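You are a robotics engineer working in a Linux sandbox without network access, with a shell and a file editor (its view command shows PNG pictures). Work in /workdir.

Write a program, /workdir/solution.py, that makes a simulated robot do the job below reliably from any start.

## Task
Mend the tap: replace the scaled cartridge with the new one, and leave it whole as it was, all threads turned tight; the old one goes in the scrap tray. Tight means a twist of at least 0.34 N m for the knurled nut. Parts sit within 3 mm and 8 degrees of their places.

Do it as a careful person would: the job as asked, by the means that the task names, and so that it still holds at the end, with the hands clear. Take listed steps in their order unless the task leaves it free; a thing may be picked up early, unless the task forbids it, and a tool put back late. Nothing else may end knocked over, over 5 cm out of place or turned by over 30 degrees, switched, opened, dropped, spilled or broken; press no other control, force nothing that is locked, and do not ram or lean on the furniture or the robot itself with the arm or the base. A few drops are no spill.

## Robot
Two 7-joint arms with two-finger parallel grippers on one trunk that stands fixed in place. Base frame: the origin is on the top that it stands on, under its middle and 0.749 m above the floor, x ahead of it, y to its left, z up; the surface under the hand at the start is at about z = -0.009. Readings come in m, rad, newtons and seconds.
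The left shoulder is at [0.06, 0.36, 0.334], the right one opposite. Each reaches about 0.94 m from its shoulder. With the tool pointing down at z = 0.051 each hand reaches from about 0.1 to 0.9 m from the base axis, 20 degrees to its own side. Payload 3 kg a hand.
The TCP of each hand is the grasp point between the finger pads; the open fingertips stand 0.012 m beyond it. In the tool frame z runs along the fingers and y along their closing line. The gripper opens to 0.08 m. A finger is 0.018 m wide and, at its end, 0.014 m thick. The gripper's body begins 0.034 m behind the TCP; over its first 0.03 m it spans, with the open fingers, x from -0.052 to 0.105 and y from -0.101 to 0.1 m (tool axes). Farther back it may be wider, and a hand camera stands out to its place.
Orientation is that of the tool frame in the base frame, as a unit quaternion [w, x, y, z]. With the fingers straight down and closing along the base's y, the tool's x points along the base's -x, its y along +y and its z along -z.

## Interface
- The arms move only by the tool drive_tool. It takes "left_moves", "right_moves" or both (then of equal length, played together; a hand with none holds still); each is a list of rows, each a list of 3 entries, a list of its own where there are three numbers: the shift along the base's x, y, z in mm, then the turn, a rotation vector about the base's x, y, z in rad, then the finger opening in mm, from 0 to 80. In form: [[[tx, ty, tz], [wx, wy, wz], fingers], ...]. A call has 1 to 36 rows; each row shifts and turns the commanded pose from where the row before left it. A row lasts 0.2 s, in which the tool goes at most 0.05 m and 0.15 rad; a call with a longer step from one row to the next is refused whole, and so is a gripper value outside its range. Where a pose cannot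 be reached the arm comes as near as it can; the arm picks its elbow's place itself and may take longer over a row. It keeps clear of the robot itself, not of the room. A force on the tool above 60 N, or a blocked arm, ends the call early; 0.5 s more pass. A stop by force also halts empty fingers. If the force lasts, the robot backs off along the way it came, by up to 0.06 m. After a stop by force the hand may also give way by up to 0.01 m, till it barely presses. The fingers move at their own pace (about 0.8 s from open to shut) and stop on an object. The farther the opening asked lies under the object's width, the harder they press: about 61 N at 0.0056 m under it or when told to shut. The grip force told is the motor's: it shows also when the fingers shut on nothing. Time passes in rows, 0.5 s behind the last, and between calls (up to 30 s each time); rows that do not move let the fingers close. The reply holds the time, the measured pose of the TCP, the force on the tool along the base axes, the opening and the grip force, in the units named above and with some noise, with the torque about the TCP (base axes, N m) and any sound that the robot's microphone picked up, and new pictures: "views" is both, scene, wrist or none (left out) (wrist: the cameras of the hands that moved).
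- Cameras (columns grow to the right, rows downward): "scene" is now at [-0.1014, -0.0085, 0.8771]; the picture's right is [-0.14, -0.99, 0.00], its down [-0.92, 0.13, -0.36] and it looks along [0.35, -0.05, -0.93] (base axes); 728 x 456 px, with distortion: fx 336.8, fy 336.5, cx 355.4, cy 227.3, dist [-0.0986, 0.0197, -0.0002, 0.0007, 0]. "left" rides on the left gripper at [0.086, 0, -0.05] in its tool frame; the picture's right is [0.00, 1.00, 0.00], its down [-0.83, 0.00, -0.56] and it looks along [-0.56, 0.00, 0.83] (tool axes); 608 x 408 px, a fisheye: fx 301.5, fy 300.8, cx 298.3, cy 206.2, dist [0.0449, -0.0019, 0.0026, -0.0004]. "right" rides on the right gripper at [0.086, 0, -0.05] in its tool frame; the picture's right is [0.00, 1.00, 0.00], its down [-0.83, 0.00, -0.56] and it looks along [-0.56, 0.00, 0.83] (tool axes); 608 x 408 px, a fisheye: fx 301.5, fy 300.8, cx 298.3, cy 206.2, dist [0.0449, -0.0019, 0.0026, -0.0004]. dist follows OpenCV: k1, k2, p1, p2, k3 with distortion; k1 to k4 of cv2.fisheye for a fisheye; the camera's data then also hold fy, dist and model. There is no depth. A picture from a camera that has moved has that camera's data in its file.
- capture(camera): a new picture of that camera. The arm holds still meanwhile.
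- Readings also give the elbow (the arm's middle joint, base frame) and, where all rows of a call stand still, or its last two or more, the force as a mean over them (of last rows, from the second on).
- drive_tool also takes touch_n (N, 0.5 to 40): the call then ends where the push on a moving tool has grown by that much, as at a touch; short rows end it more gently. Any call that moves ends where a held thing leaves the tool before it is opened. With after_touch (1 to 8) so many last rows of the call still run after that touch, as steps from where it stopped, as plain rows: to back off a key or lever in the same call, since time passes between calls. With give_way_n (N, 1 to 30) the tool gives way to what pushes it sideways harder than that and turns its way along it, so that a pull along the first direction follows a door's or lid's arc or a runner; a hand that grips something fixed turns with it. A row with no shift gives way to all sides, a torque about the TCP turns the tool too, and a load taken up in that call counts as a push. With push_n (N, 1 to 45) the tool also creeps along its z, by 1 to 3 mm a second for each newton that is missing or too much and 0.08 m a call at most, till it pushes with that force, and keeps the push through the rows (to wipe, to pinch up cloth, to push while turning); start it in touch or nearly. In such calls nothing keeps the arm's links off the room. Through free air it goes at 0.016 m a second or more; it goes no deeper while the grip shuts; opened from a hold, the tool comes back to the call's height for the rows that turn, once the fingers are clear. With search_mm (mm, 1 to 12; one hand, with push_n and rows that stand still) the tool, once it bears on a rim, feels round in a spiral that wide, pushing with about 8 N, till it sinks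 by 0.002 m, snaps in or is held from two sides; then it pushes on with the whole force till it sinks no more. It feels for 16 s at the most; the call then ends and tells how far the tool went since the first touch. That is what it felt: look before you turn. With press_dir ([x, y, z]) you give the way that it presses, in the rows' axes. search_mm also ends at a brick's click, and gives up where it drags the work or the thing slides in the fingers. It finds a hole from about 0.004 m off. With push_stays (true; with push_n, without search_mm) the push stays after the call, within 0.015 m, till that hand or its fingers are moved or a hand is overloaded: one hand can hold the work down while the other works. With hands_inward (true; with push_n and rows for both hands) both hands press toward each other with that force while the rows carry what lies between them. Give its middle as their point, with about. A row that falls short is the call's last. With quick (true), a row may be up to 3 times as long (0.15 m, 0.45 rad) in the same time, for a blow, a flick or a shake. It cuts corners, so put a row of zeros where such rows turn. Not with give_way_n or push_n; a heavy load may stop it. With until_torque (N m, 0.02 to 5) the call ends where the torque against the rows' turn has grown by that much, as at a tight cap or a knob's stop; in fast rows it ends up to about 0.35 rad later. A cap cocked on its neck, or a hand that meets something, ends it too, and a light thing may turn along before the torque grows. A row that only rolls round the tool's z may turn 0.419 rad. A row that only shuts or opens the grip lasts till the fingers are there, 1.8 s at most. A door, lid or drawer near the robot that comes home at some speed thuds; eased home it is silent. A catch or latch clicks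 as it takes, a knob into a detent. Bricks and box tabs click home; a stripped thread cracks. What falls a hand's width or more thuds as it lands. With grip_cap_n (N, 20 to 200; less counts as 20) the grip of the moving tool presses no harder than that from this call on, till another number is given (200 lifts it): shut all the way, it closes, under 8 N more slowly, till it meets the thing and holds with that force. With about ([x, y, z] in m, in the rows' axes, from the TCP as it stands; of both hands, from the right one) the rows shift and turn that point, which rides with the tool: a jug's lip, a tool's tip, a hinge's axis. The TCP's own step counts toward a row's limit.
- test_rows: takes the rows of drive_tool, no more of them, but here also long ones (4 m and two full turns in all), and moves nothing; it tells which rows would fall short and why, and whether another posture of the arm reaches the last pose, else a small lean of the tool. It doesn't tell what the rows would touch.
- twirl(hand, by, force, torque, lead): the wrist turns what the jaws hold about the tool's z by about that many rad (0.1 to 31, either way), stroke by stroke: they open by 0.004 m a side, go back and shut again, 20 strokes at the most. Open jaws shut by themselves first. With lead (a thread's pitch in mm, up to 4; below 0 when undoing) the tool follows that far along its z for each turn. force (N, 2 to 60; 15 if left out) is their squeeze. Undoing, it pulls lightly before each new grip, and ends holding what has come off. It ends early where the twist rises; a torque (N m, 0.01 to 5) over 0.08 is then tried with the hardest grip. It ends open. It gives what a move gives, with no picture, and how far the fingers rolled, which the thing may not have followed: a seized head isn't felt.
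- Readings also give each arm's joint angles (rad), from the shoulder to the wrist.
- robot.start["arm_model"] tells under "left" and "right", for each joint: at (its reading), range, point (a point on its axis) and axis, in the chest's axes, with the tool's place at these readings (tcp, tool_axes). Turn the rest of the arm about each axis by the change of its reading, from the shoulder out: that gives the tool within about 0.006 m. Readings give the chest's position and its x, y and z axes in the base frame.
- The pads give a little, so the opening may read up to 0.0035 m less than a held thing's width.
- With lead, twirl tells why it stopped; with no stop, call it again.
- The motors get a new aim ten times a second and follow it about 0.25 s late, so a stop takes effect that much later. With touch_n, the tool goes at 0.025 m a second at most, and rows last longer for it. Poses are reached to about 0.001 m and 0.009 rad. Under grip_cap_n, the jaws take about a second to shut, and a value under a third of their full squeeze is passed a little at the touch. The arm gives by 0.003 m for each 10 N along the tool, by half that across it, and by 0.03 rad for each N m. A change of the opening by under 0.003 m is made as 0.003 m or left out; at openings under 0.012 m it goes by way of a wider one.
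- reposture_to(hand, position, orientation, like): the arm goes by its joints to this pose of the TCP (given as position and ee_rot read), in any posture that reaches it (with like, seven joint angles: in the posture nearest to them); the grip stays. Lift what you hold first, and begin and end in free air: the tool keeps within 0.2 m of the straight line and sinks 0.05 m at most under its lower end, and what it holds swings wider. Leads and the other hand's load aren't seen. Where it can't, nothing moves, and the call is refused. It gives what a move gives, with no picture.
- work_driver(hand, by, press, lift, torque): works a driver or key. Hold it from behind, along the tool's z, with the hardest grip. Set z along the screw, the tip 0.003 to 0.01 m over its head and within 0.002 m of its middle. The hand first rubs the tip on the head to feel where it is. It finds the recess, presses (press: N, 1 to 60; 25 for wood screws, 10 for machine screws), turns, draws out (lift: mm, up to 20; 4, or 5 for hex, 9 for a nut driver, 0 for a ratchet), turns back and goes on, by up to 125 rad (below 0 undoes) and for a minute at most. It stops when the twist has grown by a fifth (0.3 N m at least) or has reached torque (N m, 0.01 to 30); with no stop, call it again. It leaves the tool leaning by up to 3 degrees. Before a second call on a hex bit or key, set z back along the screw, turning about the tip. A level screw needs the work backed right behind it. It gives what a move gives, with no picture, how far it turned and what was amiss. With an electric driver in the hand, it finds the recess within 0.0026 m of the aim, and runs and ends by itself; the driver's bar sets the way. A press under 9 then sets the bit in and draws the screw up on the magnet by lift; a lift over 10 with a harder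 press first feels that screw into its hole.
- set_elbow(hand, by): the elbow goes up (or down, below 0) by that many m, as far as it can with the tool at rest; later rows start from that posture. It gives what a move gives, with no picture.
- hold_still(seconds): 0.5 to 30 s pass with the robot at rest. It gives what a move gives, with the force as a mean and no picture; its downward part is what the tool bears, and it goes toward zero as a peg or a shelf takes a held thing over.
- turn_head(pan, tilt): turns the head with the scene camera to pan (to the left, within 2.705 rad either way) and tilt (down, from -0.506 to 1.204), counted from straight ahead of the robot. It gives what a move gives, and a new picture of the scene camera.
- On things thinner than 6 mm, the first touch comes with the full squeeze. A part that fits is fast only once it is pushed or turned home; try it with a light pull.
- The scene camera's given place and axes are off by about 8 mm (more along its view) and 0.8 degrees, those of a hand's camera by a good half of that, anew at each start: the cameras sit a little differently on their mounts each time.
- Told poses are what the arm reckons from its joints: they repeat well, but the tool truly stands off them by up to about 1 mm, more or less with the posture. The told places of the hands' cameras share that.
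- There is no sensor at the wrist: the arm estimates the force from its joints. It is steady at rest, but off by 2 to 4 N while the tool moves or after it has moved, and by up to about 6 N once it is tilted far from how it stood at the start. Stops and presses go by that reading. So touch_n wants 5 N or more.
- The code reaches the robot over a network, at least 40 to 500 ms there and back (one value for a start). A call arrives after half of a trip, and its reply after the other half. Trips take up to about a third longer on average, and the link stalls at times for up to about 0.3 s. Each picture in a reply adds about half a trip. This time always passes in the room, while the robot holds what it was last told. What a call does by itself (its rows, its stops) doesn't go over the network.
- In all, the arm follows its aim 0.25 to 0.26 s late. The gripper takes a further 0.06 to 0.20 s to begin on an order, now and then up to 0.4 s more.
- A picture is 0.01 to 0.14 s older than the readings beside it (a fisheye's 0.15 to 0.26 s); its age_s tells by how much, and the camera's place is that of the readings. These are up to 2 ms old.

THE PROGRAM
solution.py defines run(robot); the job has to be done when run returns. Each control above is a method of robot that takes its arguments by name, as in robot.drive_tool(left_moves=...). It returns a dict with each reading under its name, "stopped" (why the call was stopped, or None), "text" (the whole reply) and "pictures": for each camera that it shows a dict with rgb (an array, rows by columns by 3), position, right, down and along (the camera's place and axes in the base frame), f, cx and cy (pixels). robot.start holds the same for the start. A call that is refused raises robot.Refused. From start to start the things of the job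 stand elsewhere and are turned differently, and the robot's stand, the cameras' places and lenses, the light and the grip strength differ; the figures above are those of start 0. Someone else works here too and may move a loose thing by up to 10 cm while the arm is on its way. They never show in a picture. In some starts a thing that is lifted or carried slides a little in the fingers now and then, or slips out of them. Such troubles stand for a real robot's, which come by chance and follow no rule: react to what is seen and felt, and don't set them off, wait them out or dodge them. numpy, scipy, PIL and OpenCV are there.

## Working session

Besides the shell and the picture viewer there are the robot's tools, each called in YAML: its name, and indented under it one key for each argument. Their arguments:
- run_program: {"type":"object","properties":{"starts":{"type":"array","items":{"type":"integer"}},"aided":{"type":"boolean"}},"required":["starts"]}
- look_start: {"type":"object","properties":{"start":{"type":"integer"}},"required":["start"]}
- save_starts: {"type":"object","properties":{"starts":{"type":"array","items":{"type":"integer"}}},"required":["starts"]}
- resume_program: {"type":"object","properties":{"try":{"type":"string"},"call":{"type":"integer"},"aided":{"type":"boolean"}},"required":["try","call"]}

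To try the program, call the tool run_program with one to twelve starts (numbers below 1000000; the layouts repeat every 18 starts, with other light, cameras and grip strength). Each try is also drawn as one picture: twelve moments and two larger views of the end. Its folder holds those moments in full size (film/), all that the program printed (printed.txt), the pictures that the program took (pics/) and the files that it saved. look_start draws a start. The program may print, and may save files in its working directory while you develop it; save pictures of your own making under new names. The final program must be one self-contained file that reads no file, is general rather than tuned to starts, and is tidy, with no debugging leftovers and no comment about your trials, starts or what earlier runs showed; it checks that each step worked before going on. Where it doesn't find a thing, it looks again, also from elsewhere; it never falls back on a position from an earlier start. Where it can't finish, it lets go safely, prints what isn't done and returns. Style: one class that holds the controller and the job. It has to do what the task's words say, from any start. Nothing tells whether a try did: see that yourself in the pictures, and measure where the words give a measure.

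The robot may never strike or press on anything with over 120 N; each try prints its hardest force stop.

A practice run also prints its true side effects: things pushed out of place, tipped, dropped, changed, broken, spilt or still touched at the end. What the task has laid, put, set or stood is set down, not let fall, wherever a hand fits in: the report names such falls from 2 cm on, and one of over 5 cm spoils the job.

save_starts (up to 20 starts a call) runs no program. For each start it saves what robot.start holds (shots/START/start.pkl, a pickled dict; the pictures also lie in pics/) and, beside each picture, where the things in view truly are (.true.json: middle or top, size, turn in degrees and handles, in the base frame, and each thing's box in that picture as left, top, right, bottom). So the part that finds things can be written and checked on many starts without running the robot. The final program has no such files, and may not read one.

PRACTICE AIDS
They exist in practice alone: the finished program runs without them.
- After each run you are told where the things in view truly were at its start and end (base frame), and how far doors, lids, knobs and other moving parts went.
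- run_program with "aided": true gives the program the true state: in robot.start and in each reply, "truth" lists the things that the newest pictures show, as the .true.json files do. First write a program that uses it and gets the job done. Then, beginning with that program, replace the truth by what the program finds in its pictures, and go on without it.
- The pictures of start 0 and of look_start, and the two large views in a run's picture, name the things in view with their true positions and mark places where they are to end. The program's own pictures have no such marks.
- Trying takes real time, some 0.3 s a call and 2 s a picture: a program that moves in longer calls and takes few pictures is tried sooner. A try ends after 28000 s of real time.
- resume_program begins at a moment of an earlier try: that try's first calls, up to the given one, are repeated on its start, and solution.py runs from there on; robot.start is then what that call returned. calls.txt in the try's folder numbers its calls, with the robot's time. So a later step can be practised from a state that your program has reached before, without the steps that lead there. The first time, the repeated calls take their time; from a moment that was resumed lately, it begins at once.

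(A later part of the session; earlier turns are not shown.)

```bash
cd /workdir && sed -n 1,420p src/e_job.py
```

```text
# ---------------------------------------------------------------- the job

class TapMender:
    """Works with the right hand. A step that goes wrong raises RuntimeError and is tried again."""

    def __init__(self, robot):
        self.robot = robot
        self.reading = robot.start
        self.sounds = ""
        self.opening = 80.0
        self.mount = CAMERA_MOUNT
        self.sightings = []
        self.site = self.tray = self.leaflet = self.wall = self.top = self.room = None
        self.scale = 1.12
        self.parts = parts_at(self.scale)
        self.lever, self.dome, self.ring, self.nut, self.old, self.new = self.parts
        for part in self.parts:
            part.pose, part.where = None, "lost" if part is self.new else "tap"
        self.held = self.grip = None
        self.attempt = 0

    def work(self):
        steps = [("find and measure the tap", self.survey),
                 ("take the lever off", lambda: self.bring(self.lever, "table")),
                 ("take the dome cover off", lambda: self.bring(self.dome, "table")),
                 ("measure the open tap", self.measure_open_tap),
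                 ("take the stop ring off", lambda: self.bring(self.ring, "table")),
                 ("take the knurled nut off", lambda: self.bring(self.nut, "table")),
                 ("put the old cartridge in the scrap tray", lambda: self.bring(self.old, "tray")),
                 ("put the new cartridge in", lambda: self.bring(self.new, "tap")),
                 ("screw the knurled nut tight", lambda: self.bring(self.nut, "tap")),
                 ("put the stop ring on", lambda: self.bring(self.ring, "tap")),
                 ("press the dome cover on", lambda: self.bring(self.dome, "tap")),
                 ("put the lever on", lambda: self.bring(self.lever, "tap"))]
        while steps and self.manage(*steps[0]):
            steps.pop(0)
        if not self.manage("take the hand clear", self.withdraw):
            steps.append(("take the hand clear", None))
        for name, _ in steps:
            print("Not done:", name)

    def manage(self, name, step):
        """Tries a step till it has worked, and tells whether it did."""
        for self.attempt in range(12):
            try:
                step()
            except (RuntimeError, self.robot.Refused) as trouble:
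                print("Trouble:", trouble)
            else:
                print("Done:", name)
                return True
        return False

    # ------------------------------------------------------------ moving

    def measured(self, hand="right"):
        w, x, y, z = self.reading[hand + "_ee_rot"]
        return pose(1000 * np.array(self.reading[hand + "_position"]), Rotation.from_quat([x, y, z, w]).as_rotvec())

    def width(self):
        return 1000 * self.reading["right_gripper_width"]

    def is_empty(self):
        return self.width() < 0.85 * self.grip.width - 3

    def drive(self, rows, **options):
        """Plays the rows and tells whether they ran to their end."""
        complete = True
        while rows and complete:
            self.reading = self.robot.drive_tool(right_moves=rows[:36], **options)
            self.opening, rows = rows[:36][-1][2], rows[36:]
            self.sounds += str(self.reading.get("heard", ""))
            complete = not self.reading["stopped"] and "out of reach" not in self.reading["text"]
        if self.held:
            part = self.held
            part.pose = self.measured() @ self.grip.in_hand
            if self.is_empty() or "left the tool" in str(self.reading["stopped"]):
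                self.let_go(part)
                raise RuntimeError(f"the {part.name} slipped out of the fingers")
        return complete

    def move(self, target, step=35.0, **options):
        return self.drive(rows_of(line(self.measured(), target, step), self.opening), **options)

    def rise(self, height, step=12.0):
        target = raised(self.measured(), height)
        if height > 0 and not any(self.move(target, step) for _ in range(2)):
            raise RuntimeError("the hand was stopped on its way up")

    def set_fingers(self, opening, **options):
        self.drive(screw_rows(0, 0, opening), **options)

    def press(self, force):
        self.drive(screw_rows(0, 0, self.opening) * 8, push_n=force, press_dir=[0, 0, -1])

    def lower(self, target, beyond=0.0, step=3.0):
        """Goes down till it touches, at most so far beyond the target; gives the height left over the target."""
        gap = np.inf
        for _ in range(4):
            self.move(raised(target, -beyond), step, touch_n=6)
            before, gap = gap, self.measured()[2, 3] - target[2, 3]
            if gap < 1.5 or gap > before - 0.5:
                break
        return gap

    def obstacles(self, without=()):
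        """All that stands round the hand, as one shape in the base frame."""
        things = [(scaled(BOARD + BODY, self.scale), self.site), (TRAY, self.tray), (LEAFLET, self.leaflet),
                  (WALL, self.wall)]
        things += [(part.shape, part.pose) for part in self.parts
                   if part.where not in ("hand", "lost") and not any(part is other for other in without)]
        return ROBOT + [solid for shape, place in things if place is not None for solid in placed(shape, place)]

    def is_clear(self, path, opening, margin, without=(), load=True):
        """Whether hand, wrist and load keep that far from everything, and the hand's body from the table."""
        shape = self.obstacles(without)
        tips = skin(fingers(opening) + (placed(self.held.shape, self.grip.in_hand) if self.held and load else []))
        for tool in path:
            if (apply(tool, HAND_SKIN)[:, 2].min() < self.site[2, 3] + 5
                    or distance(shape, apply(tool, np.r_[HAND_SKIN, tips])).min() < margin
                    or distance(shape[len(ROBOT):], forearm_of(tool)).min() < 70):
                return False
        return True

    def can_follow(self, path):
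        coarse = [path[index] for index in np.unique(np.linspace(0, len(path) - 1, 36).round().astype(int))]
        return "every row is in reach" in self.robot.test_rows(right_moves=rows_of(coarse, self.opening))["text"]

    def hub(self, height, roll=0.0):
        """The pose of the tool that high over the table on the tap's axis."""
        return tool_pose(self.site[:3, 3] + height * UP, easy_heading(self.site[:3, 3]) + roll)

    def arches(self, start, target):
        """Ways from over the start to over the target: ever higher ones, straight or by way of the tap."""
        hub = self.hub(280)
        if apart(start, target) < 30:
            yield [start, target]
        for height, via in ((135, []), (200, []), (260, []), (135, [hub]), (260, [hub]), (340, []), (420, [hub]),
                            (0, [hub])):
            yield [raised(tool, max(self.site[2, 3] + height - tool[2, 3], 0)) for tool in (start, *via, target)]

    def travel(self, target, opening=None, onward=()):
        """Goes to the target by a clear way, if there is one from which the arm also reaches the onward poses."""
        if not all(within_reach(tool, 0) for tool in (target, *onward)):
            return False
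        start, span = self.measured(), max(self.width(), opening or 0)
        for way in self.arches(start, target):
            if self.is_clear(line(target, way[-1], 18), span, 2) and all(
                    self.is_clear(line(a, b, 18)[1:], span, 13 if apart(a, b) > 30 else 3) for a, b in zip(way, way[1:])):
                path = [start] + path_through([start, *way]) + path_through([way[-1], target], 18)
                if self.can_follow(path + path_through([target, *onward]) + [(target, *onward)[-1]]):
                    if not self.drive(rows_of(path, self.opening if opening is None else opening)):
                        raise RuntimeError("the arm was stopped on its way")
                    return True
        return False

    def align_arm(self, hand, swing):
        """Turns the shoulder to that angle and sets the elbow in line with it; the tool keeps its place."""
        _, _, _, elbow, _, wrist, roll = self.reading[hand + "_joint angles"]
        self.reading = self.robot.reposture_to(
            hand=hand, position=self.reading[hand + "_position"], orientation=self.reading[hand + "_ee_rot"],
            like=[float(swing), 0, 0, elbow, 0, wrist, roll])

    def straighten_arm(self):
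        """Aligns the arm high over the tap if its elbow has drifted aside."""
        if not self.held and abs(self.reading["right_joint angles"][2]) > 0.6 and self.travel(self.hub(380)):
            self.align_arm("right", bearing_of(self.site[:3, 3]))

    def awkwardness(self, tool):
        """How far the wrist is rolled from the wished roll, which is another at each attempt."""
        return abs(roll_of(tool) - (-0.3, 0.6, -1.1)[self.attempt % 3])

    def park_left_arm(self):
        if self.measured("left")[1, 3] < 750:
            stations = [self.measured("left"), tool_pose((350, 700, 450), 0.8), tool_pose((20, 820, 450), 1.6),
                        tool_pose((-280, 770, 450), 2.2)]
            rows = rows_of(path_through(stations), 80)
            for index in range(0, len(rows), 36):
                self.reading = self.robot.drive_tool(left_moves=rows[index:index + 36])
            self.align_arm("left", -2.3)
        if self.measured("left")[1, 3] < 600:
            raise RuntimeError("the left arm did not get out of the way")

    def withdraw(self):
        """Sets down what the hand still holds, at worst right where it is, and takes the hand up."""
        if self.held and self.attempt < 6:
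            self.bring(self.held, "table")
        elif self.held:
            self.lower(raised(self.measured(), self.site[2, 3] - self.measured()[2, 3]))
            self.let_go(self.held)
        if self.sightings and not self.travel(self.hub(340)):
            self.rise(60)

    # ------------------------------------------------------------ measuring the tap

    def look(self):
        self.drive(screw_rows(0, 0, self.opening), views="wrist")
        view = view_of(self.reading["pictures"]["right"])
        view.tool = view.camera @ inverse(CAMERA_MOUNT)
        view.tool[:3, 3] = self.measured()[:3, 3]
        view.camera, view.opening = view.tool @ self.mount, self.width()
        view.usable[silhouette(view, placed(fingers(view.opening), view.tool), 2)] = 0
        return view

    def look_from_head(self):
        """A view by the head's camera, which turns for each further attempt."""
        if self.attempt:
            self.robot.turn_head(pan=(-0.4, 0, 0.4)[self.attempt % 3], tilt=1.1)
        return view_of(self.robot.capture(camera="scene")["pictures"]["scene"])

    def survey(self):
        """Finds the things roughly from the head, then measures the tap with the hand's camera."""
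        self.park_left_arm()
        self.mount = find_mount(self.look(), self.width())
        if self.site is not None:
            self.travel(tool_pose((540, -300, 420), 0))
        scene = self.look_from_head()
        board, self.leaflet = find_board(table_map(scene, 15)), find_leaflet(table_map(scene, -5))
        if board is None or self.leaflet is None:
            raise RuntimeError("the tap and its leaflet are not to be seen")
        places = [board @ pose((0, 0, -5), (0, 0, yaw)) @ pose((-10, 0, 0)) for yaw in np.radians(range(0, 360, 4))]
        _, rough = match([scene], scaled(WHOLE_TAP, 1.04), places, [(40, 0, 0), (0, 40, 0)])
        self.place_tap(rough, 1.12)
        self.measure_whole_tap()
        seen, _ = fit_pose([scene], scaled(WHOLE_TAP, self.scale), raised(rough, self.site[2, 3] - rough[2, 3]),
                           (8, 8, 0.1, 0.001, 0.001, 0.05))
        scene.camera = shifted(scene.camera, self.site[:3, 3] - seen[:3, 3])
        self.map_table(scene)

    def place_tap(self, site, scale):
        self.site, self.scale = site, scale
        for part, sized in zip(self.parts, parts_at(scale)):
            vars(part).update(vars(sized))
            if part.where in ("tap", "lost"):
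                part.pose = raised(site, part.seat)

    def views_of_tap(self, height, rolls):
        for roll in rolls:
            if self.travel(self.hub(175 * self.scale + height, roll), 80):
                yield self.look()

    def refine_tap(self, reaches):
        mount, site, scale, support = calibrate(self.sightings, self.mount, self.site, self.scale, reaches)
        if support < 0.35:
            raise RuntimeError("the tap's edges don't show where they should")
        self.mount = mount
        self.place_tap(site, scale)

    def measure_whole_tap(self):
        for view in self.views_of_tap(70, np.roll((-1.7, -0.8, 0.6), self.attempt)):
            places = [turned(self.site, (yaw + flip) * UP) for yaw in np.radians(range(-8, 9, 2)) for flip in (0, np.pi)]
            finds = ((*match([view], scaled(WHOLE_TAP, scale), places, [(32, 0, 0), (0, 32, 0)]), scale)
                     for scale in np.arange(0.93, 1.18, 0.03))
            score, site, scale = best_of(finds)
            if score > 0.3:
                break
        else:
            raise RuntimeError("the hand's camera does not find the tap")
        self.place_tap(site, scale)
        self.sightings = []
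        for view in itertools.chain([view], self.views_of_tap(45, (-0.9, 0.3, 1.4))):
            self.sightings.append((view, WHOLE_TAP))
            self.refine_tap((9, 5, 3, 2))

    def measure_open_tap(self):
        """Measures again, now that the matt parts show the tap's axis."""
        self.sightings += [(view, OPEN_TAP) for view in self.views_of_tap(18, (-1.6, 1.5))]
        self.refine_tap((4, 2.5, 2))

    def map_table(self, scene):
        """Notes where leaflet, wall, tray and new cartridge stand, and how much room there is at each spot."""
        table = table_map(scene, self.site[2, 3])
        leaflet = find_leaflet(table)
        self.leaflet = raised(self.leaflet if leaflet is None else leaflet, self.site[2, 3])
        self.room = MAP_STEP * cv2.distanceTransform(cv2.medianBlur(table.bare.astype(np.uint8), 3), cv2.DIST_L2, 5)
        self.top, self.wall = find_table(self.room)
        if not self.spot_tray(scene):
            self.search_tray()
        if not self.spot([self.new], scene):
            self.search(self.new)

    # ------------------------------------------------------------ finding the loose things

    def lookouts(self, near):
        """Views of the table, two of each spot from different sides: first round a pose and then all over."""
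        spots = sorted(grid((180, 400, 620), (-400, -100, 200)).reshape(-1, 2), key=lambda spot: aside(spot, near))
        for spot in (near[:2, 3], *spots):
            point = np.array([*spot, 20.0])
            for roll in (-0.9, 0.9) if roll_of(self.measured()) > 0 else (0.9, -0.9):
                tools = (tool_pose(point, easy_heading(point) + roll, pitch) @ pose(-apply(CAMERA_MOUNT, span * UP))
                         for span, pitch in ((320, 0.35), (320, 0), (320, 0.7), (450, 0.5)))
                if any(self.travel(tool, None if self.held else 80) for tool in tools):
                    yield self.look()
        yield self.look()

    def spot_tray(self, view):
        """Looks for the tray all over a view, and notes where it is."""
        rough = find_tray(table_map(view, self.site[2, 3] + 20))
        if rough is None:
            return False
        places = [turned(raised(rough, self.site[2, 3]), yaw * UP) for yaw in np.radians(range(0, 180, 4))]
        score, tray = best_of(match([view], scaled(TRAY_RIM, size), places, [(20, 0, 0), (0, 20, 0)]) for size in (0.97, 1.03))
        if score > 0.3:
            self.tray = tray
        return score > 0.3

    def search_tray(self):
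        if not any(self.spot_tray(view) for view in self.lookouts(self.site if self.tray is None else self.tray)):
            raise RuntimeError("the scrap tray is not to be seen")

    def ground_at(self, point):
        """What lies under a point, and at what height."""
        table = self.site[2, 3]
        if distance(placed(scaled(BOARD[:1], self.scale), self.site), np.array([*point[:2], table + 9])) < 0:
            return "board", table + BOARD[0].high[2] * self.scale
        if self.tray is not None and distance(placed(TRAY_RIM, self.tray), np.array([*point[:2], table + 9])) < 0:
            return "tray", table + 4
        return "table", table

    def fit_on_ground(self, part, views, point, reach):
        """How well the part fits the views when it rests within reach of the point, and in what pose."""
        foot, covers, finds = np.array([*point[:2], self.ground_at(point)[1]]), self.obstacles([part]), []
        for tumbled, rest in enumerate(part.rests if self.attempt else part.rests[:1]):
            period, sectors = (2 * np.pi, 5) if abs(rest[2, 2]) < 0.9 else (part.period, 1 + (part is self.new))
            for yaws in np.array_split(heading_of(part.pose) + np.arange(0, period + 0.01, 0.15), sectors):
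                guesses = [pose(foot, yaw * UP) @ rest for yaw in yaws]
                _, place = match(views, part.shape, guesses, [(reach, 0, 0), (0, reach, 0)], covers)
                _, place = match(views, part.shape, [place], [(8, 0, 0), (0, 8, 0)], covers)
                spread = (3, 3, 0.3, 0.003, 0.003, 0.1 if period else 0.001)
                merit, place = appraise(views, part, place, spread, covers, 0.05 * bool(tumbled))
                middle = apply(place, [part.middle])
                has_room = distance(covers, middle + 5 * UP)[0] > 3 and lookup(self.top, middle)[0]
                finds.append((merit * has_room, place))
        return best_of(finds)

    def fit_on_tap(self, part, views):
        """How well the part fits the views in its seat, or else lodged over it, and in what pose."""
        seat, covers = pose(self.site[:3, 3] + part.seat * UP, heading_of(part.pose) * UP), self.obstacles([part])
        lodged = raised(seat, 18)
        cases, finds = [([seat], [7 * UP], (0.4, 0.4, 2, 0.02, 0.02, 0.05), 0),
                        ([lodged], np.diag([4, 4, 14]), (1.5, 1.5, 2, 0.06, 0.06, 0.05), 0.12)], []
        if self.attempt:
            tilted = [turned(lodged, turn, apply(lodged, part.middle * 0.45))
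                      for lean in (0.15, 0.3, 0.5, 0.7, 0.9, 1.1) for turn in circle(lean, 0, int(35 * lean))[0]]
            cases.append((tilted, np.diag([8, 8, 12]), (2, 2, 2, 0.1, 0.1, 0.1), 0.14))
        for places, ways, spread, doubt in cases:
            _, place = match(views, part.shape, places, ways, covers)
            merit, place = appraise(views, part, place, spread, covers, doubt)
            finds.append((merit, raised(place, max(seat[2, 3] - place[2, 3], 0))))
        return best_of(finds)

    def sight(self, part, views):
        """Looks for a part close to where it is thought to be, and notes where it is."""
        if part.where == "tap":
            merit, place = self.fit_on_tap(part, views)
        else:
            merit, place = self.fit_on_ground(part, views, middle_of(part), 16)
        if merit > 0.3:
            part.pose = place
        return merit > 0.3

    def spot(self, parts, view, wanted=lambda point: True, least=0.34):
        """Tries the parts on whatever unknown the view shows at wanted points, and notes the one that fits."""
        known = self.obstacles() + (placed(self.held.shape, self.held.pose) if self.held else [])
        points = filter(wanted, clutter(view, known, self.top, self.site[2, 3]))
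        finds = [(*self.fit_on_ground(part, [view], point, 30), part)
                 for point in itertools.islice(points, 6) for part in parts]
        finds = [(merit, place, part) for merit, place, part in finds
                 if merit > least and (part.where == "lost" or apart(place, part.pose) > 10)]
        if finds:
            _, place, part = best_of(finds)
            part.pose, part.where = place, self.ground_at(apply(place, part.middle))[0]
        return bool(finds)

    def spot_newcomer(self, view, place, handled):
        """Whether one of the other waiting parts has come to stand near a place."""
        others = [part for part in self.parts if part.where == "table" and part is not handled]
        return self.spot([part for part in others if apart(part.pose, place) < 210], view,
                         lambda point: aside(point, place) < 100, 0.45)

    def search(self, part, wanted=lambda point: True):
        """Looks from one place after the other till a view shows the part, and gives that view."""
        for view in self.lookouts(part.pose):
            if self.spot([part], view, wanted):
                return view
        raise RuntimeError(f"the {part.name} is not to be seen")

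    def check_grip(self, view):
        """Measures whether the held part has slid or turned in the fingers, and which way a cartridge's lugs point."""
        part, tool = self.held, view.tool
        start, (x, y, z) = tool @ self.grip.in_hand, tool[:3, :3].T
        leaning = [turned(start, angle * y, tool[:3, 3]) for angle in np.radians(range(-24, 25, 3))]
        squash = max(self.grip.width - view.opening - 1, 0)
        cases, finds = [([start], [z], (0.3, 0.3, 0.3, 0.002, 0.002, 0.002), 0),
                        ([start], [11 * z], (0.3, 0.3, 2, 0.002, 0.002, 0.002), 0.05),
                        (leaning, [9 * x, 9 * z], (2, 0.3, 2, 0.005, 0.05, 0.002), 0.22 + 0.1 * squash)], []
        for places, ways, spread, doubt in cases:
            score, place = match([view], part.shape, places, ways)
            place, support = fit_pose([view], part.shape, place, spread, frame=tool)
            if len(ways) == 1:
                place = shifted(start, z * (z @ (place[:3, 3] - start[:3, 3])) * (doubt > 0))
            finds.append(((score + support) / 2 - doubt, place))
        part.pose = best_of(finds)[1]
        if part is self.new:
            pads = placed(fingers(view.opening), tool)
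            part.pose = max(part.pose, part.pose @ pose(turn=np.pi / 2 * UP), key=lambda place: appraise(
                [view], part, place, (0.5, 0.5, 0.5, 0.002, 0.002, 0.002), pads, 0)[0])
        self.grip.in_hand = inverse(tool) @ part.pose

    # ------------------------------------------------------------ handling

    def bring(self, part, goal):
        """Takes a part from wherever it is to the table, the tray or its seat in the tap."""
        self.straighten_arm()
        tried_often = self.held and self.attempt % 3 == 0
        if not self.held:
            self.grip = self.approach(part, goal)
            if self.grip:
                self.pick(part)
            elif part.where == goal == "tray":
```

```bash
cd /workdir && sed -n 420,820p src/e_job.py
```

```text
            elif part.where == goal == "tray":
                return
            else:
                self.pull_free(part)
                raise RuntimeError(f"the hand could not get at the {part.name}")
        self.lift_clear()
        if goal != "table" and (tried_often or not self.suits(part, goal, self.grip)):
            self.set_down(part, "table")
            raise RuntimeError(f"the {part.name} needs another grip")
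        if goal == "tap":
            self.insert(part)
        else:
            self.set_down(part, goal)

    def lowest_grip(self):
        """The height under which the palm would meet the cartridge's stem."""
        return self.site[2, 3] + STEM_TOP * self.scale - PALM + 1.2

    def over_tap(self):
        """The height at which a part's foot passes freely over the tap."""
        has_stem = "tap" in (self.old.where, self.new.where)
        return self.site[2, 3] + (STEM_TOP if has_stem else BODY[1].z1) * self.scale + 18

    def tools_at(self, part, height):
        """Poses of the tool that have the part between the fingers at that height over its foot, the best first."""
        point, in_tap, options = apply(part.pose, height * UP), part.where == "tap" and is_upright(part), []
        if in_tap and aside(point, self.site) < 1.5:
            point[:2] = self.site[:2, 3]
        point[2] = max(point[2], self.lowest_grip() if in_tap else self.ground_at(point)[1] + FINGERTIP + 1.3)
        spins = part.spins if abs(part.pose[2, 2]) > np.cos(0.15) else (0, np.pi)
        pitches = (0,) if in_tap and part is not self.old else PITCHES
        for (rank, spin), pitch in itertools.product(enumerate(spins), pitches):
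            tool = tool_pose(point + dip_of(pitch) * UP, facing_of(part) + spin, pitch)
            lift = max(self.site[2, 3] + 5.5 - apply(tool, HAND_SKIN)[:, 2].min(), 0)
            if within_reach(tool) and lift <= (0 if is_upright(part) else 5):
                in_hand = inverse(tool) @ part.pose
                slant = np.pi - lean_of(in_hand) + 3 * lean_of(stance(part, in_hand))
                change = np.linalg.norm(turn_between(self.measured(), tool))
                cost = 8 * slant + self.awkwardness(tool) + 0.5 * change + rank * (part is self.lever)
                options.append((cost, raised(tool, lift)))
        return [tool for _, tool in sorted(options, key=lambda option: option[0])]

    def grips(self, part):
        """Grips that would hold the part where it is and have room to get there, the best first."""
        stack = [other for other in self.parts if other.where == "tap"] if part.where == "tap" else [part]
        holds = part.holds[:1] if lean_of(part.pose) < 0.9 else part.holds[1:]
        for (play, margin), (height, width) in itertools.product(((24, 4), (11, 1)), holds):
            opening = min(width + play, 80)
            for tool in self.tools_at(part, height):
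                if self.is_clear(line(tool, raised(tool, 62), 15), opening, margin, stack):
                    yield Record(tool=tool, in_hand=inverse(tool) @ part.pose, width=width, opening=opening,
                                 square=is_upright(part))

    def go_above(self, part, goal):
        """Takes the open hand over a grip, if possible one that suits the goal; gives it, and whether it had to move."""
        suited = (grip for spare in (35, 15) for grip in self.grips(part) if self.suits(part, goal, grip, spare))
        for grip in itertools.chain(suited, self.grips(part)):
            here, above = self.measured(), raised(grip.tool, 62)
            if apart(here, above) < 6 and np.linalg.norm(turn_between(here, above)) < 0.12:
                return grip, False
            if self.travel(above, grip.opening, [grip.tool]):
                return grip, True
        return None, False

    def approach(self, part, goal):
        """Brings the hand over a part till a fresh picture shows it right below; gives the grip, if there is one."""
        views, empty = [], []

        def untried(point):
            return all(aside(point, place) > 25 for place in empty[1:])

        if part.where == "lost" and self.attempt % 3 == 2:
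            part.where, part.pose = "tap", raised(self.site, part.seat)
        for _ in range(8):
            if part.where == "lost":
                views = [self.search(part, untried)]
            grip, moved = self.go_above(part, goal)
            if not moved and len(views) >= (1 if grip else 2):
                return grip
            view = self.look() if grip else next(self.lookouts(part.pose))
            views = [*views[-2:], view]
            if not self.sight(part, views):
                part.where, views = "lost", [view]
                empty.append(pose(middle_of(part)))
                self.spot([part], view, untried, 0.45)
            elif part.where != "tap":
                self.spot_newcomer(view, part.pose, part)
        raise RuntimeError(f"the {part.name} is not where it seemed to be")

    def pull_free(self, part):
        """Presses on a part with the shut fingers and drags it to where the hand has more room."""
        others, points = self.obstacles([part]), apply(part.pose, part.skin)
        crest = np.array([*apply(part.pose, part.middle * 0.6)[:2], points[:, 2].max() + FINGERTIP])
        least = min(distance(others, points).min(), 0) - 1
        shifts = [shift for length in (40, 80, 120) for shift in circle(length, 0, 24)[0]
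                  if lookup(self.top, np.array([crest + shift]))[0]
                  and distance(others, np.linspace(points, points + shift, 10)).min() > least]
        shifts.sort(key=lambda shift: np.linalg.norm(shift) / 4 + abs(reach_to(crest + shift) - 500) / 2
                    - min(distance(others, crest + shift), 85))
        tools = (tool_pose(crest + dip_of(pitch) * UP, easy_heading(crest) + roll, pitch)
                 for pitch in PITCHES for roll in sorted(np.arange(-2.6, 2.7, 0.2), key=abs))
        tools = [tool for tool in tools if within_reach(tool) and self.is_clear([tool, raised(tool, 40)], 0, 2, [part])]
        for shift, tool in itertools.product(shifts, tools[:20]):
            way = [raised(tool, 40), tool, shifted(tool, shift), shifted(tool, shift + 120 * UP)]
            if self.is_clear(path_through(way), 0, 2, [part]) and self.travel(way[0], 0, way[1:]):
                part.where = "lost"
                if self.lower(tool, beyond=9, step=2) > -7:
                    start = self.measured()
                    self.move(shifted(start, shift), 4, push_n=8, press_dir=[0, 0, -1])
                    part.pose = shifted(part.pose, self.measured()[:3, 3] - start[:3, 3])
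                    self.settle(part)
                self.rise(40)
                return
        part.where = "lost"

    def pick(self, part):
        grip = self.grip
        self.opening = grip.opening
        self.move(raised(grip.tool, 54))
        if self.lower(grip.tool) > (3 if grip.square else 6):
            self.rise(raised(grip.tool, 62)[2, 3] - self.measured()[2, 3])
            raise RuntimeError(f"the hand met something on its way down to the {part.name}")
        self.set_fingers(0, grip_cap_n=min(part.squeeze + 15 * self.attempt * (part.where == "tap"), 200))
        if self.is_empty() or self.width() > grip.width + (3 if grip.square else 15):
            self.set_fingers(grip.opening)
            self.rise(62)
            part.where = "lost" if self.attempt % 2 else part.where
            raise RuntimeError(f"the fingers missed the {part.name}")
        if part is self.nut and part.where == "tap" and grip.tool[2, 3] < self.lowest_grip() + 6:
            part.pose = self.unscrew()
        self.take(part)

    def take(self, part):
        self.held, self.grip.in_hand, part.where = part, inverse(self.measured()) @ part.pose, "hand"
        self.rise(16, 4)

    def lift_clear(self):
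        """Lifts the held part off its ground, or over the top of the tap if it is on or in that."""
        points = apply(self.held.pose, self.held.skin)
        middle = points.mean(0)
        level = self.over_tap() if aside(middle, self.site) < 50 else self.ground_at(middle)[1] + 30
        self.rise(level - points[:, 2].min())

    def settle(self, part):
        """Takes it that a part has come to rest under the place where it last was: on the tap, or on the ground."""
        point, rest = middle_of(part), min(part.rests, key=lambda rest: abs(lean_of(rest) - lean_of(part.pose)))
        if aside(point, self.site) < 70 and point[2] > self.site[2, 3] + 90:
            part.where, height, rest = "tap", self.site[2, 3] + part.seat, pose()
        else:
            part.where, height = self.ground_at(point)
        part.pose = pose((*point[:2], height), (facing_of(part) if lean_of(rest) else heading_of(part.pose)) * UP) @ rest

    def let_go(self, part):
        self.held = None
        self.settle(part)
        self.set_fingers(gap_for(self.grip.width))

    def rock_loose(self, angle):
        """Presses a part that clings to the pads down where it stands, and rocks the slightly open hand on it."""
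        gap, axis = self.grip.width + 8, self.measured()[:3, 1]
        self.set_fingers(gap)
        self.drive([[[0, 0, 0], (way * angle / 2 * axis).tolist(), gap] for way in (0, 0, 1, 1, -1, -1, -1, -1, 1, 1)],
                   push_n=20, press_dir=[0, 0, -1])

    def leave(self, part):
        """Lets go, sees that the part is free of both pads, and takes the hand up."""
        for angle in (0.1, 0.15, 0.2, 0.2):
            self.let_go(part)
            seen = self.sight(part, [self.look()])
            if self.width() - self.grip.width - 2 * abs(apply(inverse(self.measured()), middle_of(part))[1]) > 7:
                break
            self.rock_loose(angle)
        else:
            self.set_fingers(0)
            self.take(part)
            raise RuntimeError(f"the {part.name} clings to the fingers")
        self.rise(62)
        if not self.sight(part, [self.look()]) and not seen:
            raise RuntimeError(f"the {part.name} is not where it was let go")

    def free_spots(self):
        """Points of the table where a part can wait; those near the tap with room for the arm come first."""
        points, room = MAP[::4, ::4].reshape(-1, 3) + self.site[2, 3] * UP, self.room[::4, ::4].ravel()
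        room = np.minimum(room + 10, distance(self.obstacles(), points + 5 * UP))
        reach, left = reach_to(points), reach_to(points * [1, -1, 1])
        usable = (room > 50) & (reach > 365) & (reach < 690) & (left > 280) & (points[:, 0] > 170) & (points[:, 0] < 580)
        points, room, spots = points[usable], room[usable], []
        leeway = distance(placed(LEAFLET, self.leaflet), points + 200 * UP)
        cost = (np.linalg.norm(points - self.site[:3, 3], axis=1) + 0.6 * np.maximum(reach_to(points), 550)
                - 4 * np.minimum(room, 85) - 5 * np.minimum(leeway, 175))
        for point in points[np.argsort(cost)]:
            if all(np.linalg.norm(point - other) > 40 for other in spots):
                spots.append(point)
                yield point

    def places(self, part, goal, grip, spare=10.0):
        """Poses at the goal in which the hand could leave the part from this grip with room to spare, the best first."""
        to_tool = inverse(grip.in_hand)

        def handiest(places):
            return sorted(places, key=lambda place: self.awkwardness(place @ to_tool))

        if goal == "tap":
            seats = (self.site @ pose(part.seat * UP, yaw * UP) for yaw in part.seatings)
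            options = handiest(seat for seat in seats if grip.square and to_tool[2, 2] < -0.97
                               and abs(roll_of(seat @ to_tool) + 0.3) < 2.25 - spare / 200)
        else:
            spots = list(itertools.islice(self.free_spots(), 25)) if goal == "table" else apply(self.tray, TRAY_SPOTS)
            rest = stance(part, grip.in_hand, 0 if grip.square or goal == "table" else np.pi / 2)
            options = (place for spot in spots
                       for place in handiest(pose(spot, yaw * UP) @ rest for yaw in np.radians(range(0, 360, 20))))
        for place in options:
            tool = place @ to_tool
            margin, without = (3, self.parts) if goal == "tap" else (9, [part])
            if within_reach(tool, spare) and within_reach(raised(tool, 62), spare) and self.is_clear(
                    line(tool, raised(tool, 62), 20), gap_for(grip.width), margin + spare / 10, without, goal != "tap"):
                yield place

    def suits(self, part, goal, grip, spare=10.0):
        return next(self.places(part, goal, grip, spare), None) is not None

    def carry_over(self, goal, height):
        """Takes the held part that high over a place at the goal; gives the pose it is to stand in, and a view."""
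        for place in itertools.islice(self.places(self.held, goal, self.grip), 60):
            tool = place @ inverse(self.grip.in_hand)
            if self.travel(raised(tool, height), onward=[tool]):
                view = self.look()
                self.check_grip(view)
                return place, view
        raise RuntimeError(f"the hand can't bring the {self.held.name} to the {goal} in this grip")

    def set_down(self, part, goal):
        place, view = self.carry_over(goal, 60)
        tray = self.tray
        if goal == "tray" and not self.spot_tray(view):
            self.search_tray()
        if apart(tray, self.tray) > 12 or self.spot_newcomer(view, place, part):
            raise RuntimeError(f"things stand otherwise than thought where the {part.name} was to go")
        tool = place @ inverse(self.grip.in_hand)
        if not self.travel(raised(tool, 50), onward=[tool]):
            raise RuntimeError(f"the {part.name} has turned too far in the fingers")
        self.lower(raised(tool, 14))
        if self.lower(tool, beyond=12, step=1) > min(9 + 4 * self.attempt, 19):
            self.room = np.minimum(self.room, np.linalg.norm(MAP - place[:3, 3], axis=-1))
            self.rise(40)
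            raise RuntimeError(f"something is in the way under the {part.name}")
        self.leave(part)
        if goal == "tray" and self.spot_tray(self.look()):
            part.where = self.ground_at(middle_of(part))[0]
        if part.where != goal or goal == "table" and not is_upright(part):
            raise RuntimeError(f"the {part.name} does not stand on the {goal}")

    def insert(self, part):
        """Takes the held part over the tap, feels it down into its seat and makes it fast."""
        lift = self.over_tap() - self.site[2, 3] - part.seat
        seat, _ = self.carry_over("tap", lift)
        landing = THREAD_LENGTH * self.scale if part is self.nut else 0
        tool = raised(turned(seat, next(part.twists) * UP), landing) @ inverse(self.grip.in_hand)
        if not self.suits(part, "tap", self.grip, 0):
            raise RuntimeError(f"the {part.name} has turned too far in the fingers")
        self.sounds = ""
        self.move(raised(tool, lift - landing - 6))
        gap = self.lower(tool, beyond=min(3, tool[2, 3] - self.lowest_grip()), step=2)
        for _ in range(0 if "snap" in self.sounds else 3):
            self.drive(screw_rows(0, 0, 0) * 3, push_n=part.push, search_mm=4, press_dir=[0, 0, -1])
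            before, gap = gap, self.measured()[2, 3] - tool[2, 3]
            if gap < 2 or gap > before - 1:
                break
        if gap > 4:
            raise RuntimeError(f"the {part.name} stopped {gap:.0f} mm over its seat")
        twist = self.screw_on() if part is self.nut else None
        self.leave(part)
        if part.pose[2, 3] > seat[2, 3] + (4 if part is self.dome else 3):
            raise RuntimeError(f"the {part.name} is not down in its seat")
        if part.period and abs(wrapped(yaw_of(part.pose) - yaw_of(seat), part.period)) > np.radians(7):
            raise RuntimeError(f"the {part.name} sits turned")
        if part is self.nut:
            self.make_tight(twist)
        if part is self.dome and "snap" not in self.sounds:
            self.press_dome()

    def press_dome(self):
        """Presses on the dome cover with the fingertips till it snaps home."""
        top = self.site[:3, 3] + (self.dome.seat + DOME[-1].z1 * self.scale + FINGERTIP) * UP
        self.set_fingers(24 * self.scale)
        self.lower(tool_pose(top, heading_of(self.measured())), beyond=2, step=2)
        for push in (25, 35, 45):
            if "snap" not in self.sounds:
                self.press(push)
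        if "snap" not in self.sounds:
            self.lower(self.measured(), beyond=8, step=0.5)
        self.press(3)
        self.rise(50)
        if "snap" not in self.sounds:
            raise RuntimeError("the dome cover did not snap home")

    # ------------------------------------------------------------ the nut

    def stroke(self):
        """The headings between which the hand can turn the nut freely, and how far that takes it along."""
        point = np.array([*self.site[:2, 3], self.lowest_grip()])
        headings = easy_heading(point) + np.linspace(-1.75, 1.75, 15)
        runs = itertools.groupby(headings, lambda heading: self.is_clear([tool_pose(point, heading)], 70, 8, self.parts, False))
        widest = max((list(run) for free, run in runs if free), key=len, default=[])
        if len(widest) < 3:
            raise RuntimeError("there is no room to turn the nut")
        return widest[0], widest[-1], THREAD_PITCH * (widest[-1] - widest[0]) / (2 * np.pi)

    def shut_on_nut(self):
        self.set_fingers(0, grip_cap_n=self.nut.squeeze)
        if abs(self.width() - self.nut.width) > 3:
            self.set_fingers(gap_for(self.nut.width))
            raise RuntimeError("the fingers missed the nut")

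    def regrip_nut(self, heading, height):
        """Lets the nut go, turns the hand to the heading and grips again."""
        gap, tool = self.nut.width + 11, self.measured()
        grip = tool_pose((*self.site[:2, 3], self.lowest_grip() + height), heading)
        self.drive(screw_rows(0, 0, gap) + screw_rows(roll_of(grip) - roll_of(tool), grip[2, 3] - tool[2, 3] + 1, gap))
        self.move(grip)
        self.shut_on_nut()

    def strain_nut(self, way):
        """Turns the nut in small steps (way 1 undoes, -1 tightens); gives the twist that it bore."""
        def torque(angle, opening):
            self.drive(screw_rows(way * angle, 0, opening))
            return -way * self.reading["right_wrist_torque"][2]

        gap = self.nut.width + 11
        self.drive(screw_rows(0, 0, gap) + screw_rows(-0.4 * way, 0, gap))
        idle = np.mean([torque(0.04, gap) for _ in range(4)])
        self.shut_on_nut()
        twists = [0, 0, 0]
        while len(twists) < 14 and max(twists) < 3 * TIGHT:
            twists.append(torque(0.05, 0) - idle)
        self.set_fingers(gap)
        return max(twists) if max(twists) >= 3 * TIGHT else np.mean(sorted(twists)[-3:])

    def strain_nut_from_aside(self, way):
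        """The same with a leaning hand, whose pads reach further down the nut; gives 0 if there is no room."""
        gap, point = self.nut.width + 11, self.site[:3, 3] + (STEM_TOP * self.scale - 47.5) * UP
        rolls = sorted(np.arange(-2.4, 2.5, 0.3), key=lambda roll: abs(roll - 0.6))
        for pitch, roll in itertools.product((1.0, -1.0), rolls):
            grip = tool_pose(point, easy_heading(point) + roll, pitch)
            sweep = [turned(grip, angle * UP) for angle in np.linspace(-0.4, 0.4, 7)]
            if (self.is_clear(sweep + line(grip, raised(grip, 80), 15), gap, 3, [self.nut, self.old, self.new])
                    and self.travel(raised(grip, 80), gap, [grip, *sweep])):
                twist = self.strain_nut(way) if self.lower(grip) < 4 else 0
                self.rise(80)
                return twist
        return 0

    def unscrew(self):
        """Turns the nut back, stroke by stroke, till it follows a light pull; gives its pose."""
        first, last, lead = self.stroke()
        for _ in range(int(1.6 * THREAD_LENGTH / lead)):
            self.regrip_nut(first, 0)
            self.drive(screw_rows(last - first, lead, 0))
            before = self.measured()[2, 3]
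            self.drive(screw_rows(0, 3.5, 0))
            risen = self.measured()[2, 3] - before
            if risen > 2.5:
                return raised(self.site, self.nut.seat + THREAD_LENGTH * self.scale + risen)
            self.drive(screw_rows(0, -3.5, 0))
        self.set_fingers(gap_for(self.nut.width))
        self.rise(62)
        self.strain_nut_from_aside(1)
        raise RuntimeError("the nut has not come off")

    def screw_on(self):
        """Turns the nut down, stroke by stroke, till it stops; gives the twist that it bore."""
        self.held, self.nut.where = None, "tap"
        last, first, lead = self.stroke()
        for count in range(int(1.5 * THREAD_LENGTH / lead) + 1):
            self.regrip_nut(first, max(THREAD_LENGTH - count * lead, lead))
            free = self.drive(screw_rows(0, -1, 0) + screw_rows(last - first, -lead, 0), until_torque=0.55)
            if free:
                self.drive(screw_rows(0, 1, 0))
            elif (twist := self.strain_nut(-1)) > TIGHT:
                return twist
        return self.strain_nut(-1)

    def make_tight(self, twist):
        """Tightens the nut further unless it has borne well over the twist asked for."""
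        if twist < 2.2 * TIGHT:
            twist = max(twist, self.strain_nut_from_aside(-1))
        if twist < 1.25 * TIGHT:
            raise RuntimeError(f"the nut bears only {twist:.2f} N m")
        print(f"The nut bears {twist:.2f} N m")


def run(robot):
    TapMender(robot).work()
```

```bash
cd /workdir && cat dev/wrap.py dev/ctx.sh dev/arm.py | head -150; ls runs | tail -15
```

```text
# ================= development logging (not part of the final program)
import pickle as _pk, time as _tm, traceback as _tb, sys as _sys
np.set_printoptions(precision=2, suppress=True, linewidth=200)
_S = Record(n=0, job=None, truth={}, fits=[], hook=None, said=set())
_print, _log = print, open('log.txt', 'w')
def print(*a):
    _print(*a, file=_log); _log.flush()
    line = ' '.join(map(str, a))[:110]
    if str(a[0]).startswith(('Trouble', 'Not done', 'cpu', 'The nut')) and line not in _S.said and not (a[0] == 'Not done:' and 'nd' in _S.said): _print(line); _S.said |= {line, 'nd' if a[0] == 'Not done:' else ''}
def _p6(T): return np.r_[T[:3, 3], np.degrees([yaw_of(T), lean_of(T)])].round(1).tolist()
class _Spy:
    def __init__(s, r): s._r = r; s.start = r.start; s.Refused = r.Refused
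    def __getattr__(s, name):
        f = getattr(s._r, name)
        def call(**kw):
            r = f(**kw)
            who = '>'.join(x.name for x in _tb.extract_stack() if hasattr(TapMender, x.name) and x.name not in ('work', 'drive', 'bring', 'manage'))
            extra = [l[:150] for l in r['text'].split('\n') if l and not l.startswith(('left_', 'right_', 'chest', 'head', 'clock', 'truth', 'left joints', 'right joints', 'stops so far', 'picture', 'right:', 'scene:'))]
            extra = [e.split('; the commanded')[0].replace('(right hand)', '') for e in extra]
            if name == 'test_rows':
                if 'every row' not in r['text']: print('   test', who, extra)
            elif 'right_position' in r:
                w, x, y, z = r['right_ee_rot']; T = pose(1000 * np.array(r['right_position']), Rotation.from_quat([x, y, z, w]).as_rotvec())
                print('%6.1f %s %s h%.1f l%.1f F%s Tz%.2f w%.1f %s' % (r['clock'], who, T[:3, 3].round(1).tolist(), np.degrees(heading_of(T)), 180 - np.degrees(lean_of(T)), r['right_force'], r['right_wrist_torque'][2], 1000 * r['right_gripper_width'], (extra or '') if 'travel' not in who and 'straighten' not in who else (r['right_joint angles'], extra)))
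            for e in extra:
                if name != 'test_rows' and ('leant' in e or 'limit' in e or 'thud' in e or 'blocked' in e): print('Trouble* %.0f' % r['clock'], who[-30:], e)
            if r.get('truth'): _S.truth = {t['name']: t for t in r['truth'] if isinstance(t, dict)}
            _sys.stdout.flush()
            return r
        return call
_view_of, _fit_pose, _match, _calibrate, _look = view_of, fit_pose, match, calibrate, TapMender.look
def view_of(p):
    v = _view_of(p); v.n = _S.n; _S.n += 1
    if p['model'] != 'fisheye': _dump(v)
    return v
def _dump(v):
    j = _S.job
    st = {k: getattr(j, k) for k in ('mount', 'site', 'scale', 'tray', 'leaflet', 'grip', 'room', 'top', 'wall', 'attempt')}
    st['parts'] = [(p.pose, p.where) for p in j.parts]
    who = [x.name for x in _tb.extract_stack() if hasattr(TapMender, x.name)]
    _pk.dump(dict(pic=v.lens, tool=getattr(v, 'tool', None), opening=getattr(v, 'opening', None), state=st, truth=_S.truth, who=who, part=getattr(_S, 'part', None)), open('v%03d.pkl' % v.n, 'wb'))
def _look2(s): v = _look(s); _dump(v); return v
TapMender.look = _look2
_NAMES = {'lever': 'tap lever', 'stop ring': 'scald stop ring', 'old cartridge': 'scaled cartridge'}
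def _name(shape): return next((p.name for p in _S.job.parts if p.shape is shape), '?')
def match(views, shape, *a, **k):
    r = _match(views, shape, *a, **k); print('   match v%d %s %.2f %s' % (views[-1].n, _name(shape), r[0], _p6(r[1]))); return r
def _spy(name):
    f = getattr(TapMender, name)
    def g(s, part, views, *a):
        r = f(s, part, views, *a); t = _S.truth.get(_NAMES.get(part.name, part.name))
        print('   SEE %s v%s %s %.2f %s l%.0f' % (name[7:], [v.n for v in views], part.name, r[0], apply(r[1], part.middle).round(1).tolist(), np.degrees(lean_of(r[1]))), ('TRUE', t['centre'], t['tilt']) if t else ''); return r
    setattr(TapMender, name, g)
_spy('fit_on_tap'); _spy('fit_on_ground')
def fit_pose(views, shape, start, spread, covers=(), **k):
    r = _fit_pose(views, shape, start, spread, covers, **k); n = _name(shape); t = _S.truth.get(_NAMES.get(n, n))
    print('   fit v%d %s %.2f %s' % (views[-1].n, n, r[1], _p6(r[0])), ('TRUE', t['centre'], t['foot_top_z'][0], t['yaw'], t['tilt']) if t else '')
    return r
def calibrate(*a):
    r = _calibrate(*a); d = inverse(CAMERA_MOUNT) @ r[0]
    print('   CAL mount', r[0][:3, 3] - CAMERA_MOUNT[:3, 3], np.degrees(turn_between(pose(), d)), 'site', np.r_[r[1][:3, 3], np.degrees(yaw_of(r[1]))], 'scale %.4f support %.2f' % r[2:]); return r
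_cg, _bring = TapMender.check_grip, TapMender.bring
def _cg2(s, v):
    a = s.grip.in_hand; r = _cg(s, v); b = s.grip.in_hand
    print('   GRIP %s moved %s turned %s' % (s.held.name, (b @ inverse(a))[:3, 3], np.degrees(turn_between(a, b)))); return r
TapMender.check_grip = _cg2
_sf = TapMender.set_fingers
def _sf2(s, o, **k):
    _sf(s, o, **k)
    if k: print('   grip force', s.reading['right_gripper_force'])
TapMender.set_fingers = _sf2
def _bring2(s, part, goal): _S.part = part.name; return _bring(s, part, goal)
TapMender.bring = _bring2
def run(robot):
    t = _tm.process_time(); _S.job = TapMender(_Spy(robot))
    (_S.hook or TapMender.work)(_S.job)
    print('cpu %.0f s, pictures %d' % (_tm.process_time() - t, _S.n))
#!/bin/bash
# ctx.sh run pattern before after
grep -v '   match\|   test\|   fit' /workdir/runs/$1/log.txt | grep -m${5:-1} -B$3 -A$4 "$2" | sed 's/the force on the tool changed by as much as was asked/touch/; s/(\[[^]]*\], \[\])//; s/pick>approach>/p>a>/' | cut -c1-200
exec(open('dev/lib.py').read())
import re
DH=[(0,0,0),(0,0,-90),(0,316,90),(82.5,0,90),(-82.5,384,-90),(0,0,90),(88,0,90)]
S=pickle.load(open('shots/0/start.pkl','rb')); AM=S['arm_model']['right']
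def fk(q):
    J=[dict(point=p,axis=a,at=t) for p,a,t in zip(AM['point'],AM['axis'],AM['at'])]
    T=pose((0,0,334)); out=[]
    for j,a in zip(J,q):
        p=np.array(j['point'])*1000; ax=np.array(j['axis']); out.append((apply(T,p),T[:3,:3]@ax)); T=T@pose(p,ax*(a-j['at']))@pose(-p)
    return out,apply(T,np.array(AM['tcp'])*1000)
if __name__=='__main__':
  for run in sorted(glob.glob('runs/'+sys.argv[1])):
    st=last_state(run[5:]); tr=pickle.load(open(files(run[5:])[1],'rb'))['truth'].get('mixer tap leaflet'); worst=[]
    if tr:
        W,D,H=np.array(tr['size'])*1000; L=pose(np.array(tr['centre'])*1000,(0,0,np.radians(tr['yaw']+90)))@pose((-D/2,0,-H/2))
        leaf=placed([block((0,3),(-W/2,W/2),(0,H/np.cos(.56)),frame=pose(turn=(0,.56,0)))],L)
    for l in open(run+'/log.txt'):
        m=re.match(r'\s*([\d.]+) (\S+) (\[.*?\]) h(\S+) l(\S+) .*\((\[.*?\]),',l)
        if not m or float(m[5])>2: continue
        q=eval(m[6]); o,t=fk(q); T=tool_pose(eval(m[3]),np.radians(float(m[4]))); w,ax=o[5]; F=forearm_of(T); ax=ax*np.sign(ax@(F[1]-F[0])); up=unit(o[3][0]-w)
        P=np.array([w,w+75*ax,w+100*up,w+100*up+75*ax])
        worst.append((np.linalg.norm(w-F[0]),np.linalg.norm(P[1]-F[1]),distance(leaf,P).min()-55 if tr else 0,distance(placed(LEAFLET,st['leaflet']),F).min()-70,(o[3][0]-SHOULDER)@unit(F[1]-F[0]),float(m[1])))
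    worst=np.array(worst); print(run,'wrist err, bulge err',worst[:,:2].max(0),'min true gap',worst[worst[:,2].argmin(),2:],'elbow left',worst[:,4].min(),worst[:,4].max())
045_start81
045_start82
045_start83
049_start2142
049_start84
049_start85
049_start86
049_start87
049_start88
049_start89
049_start90
049_start91
049_start92
049_start93
049_start94
```

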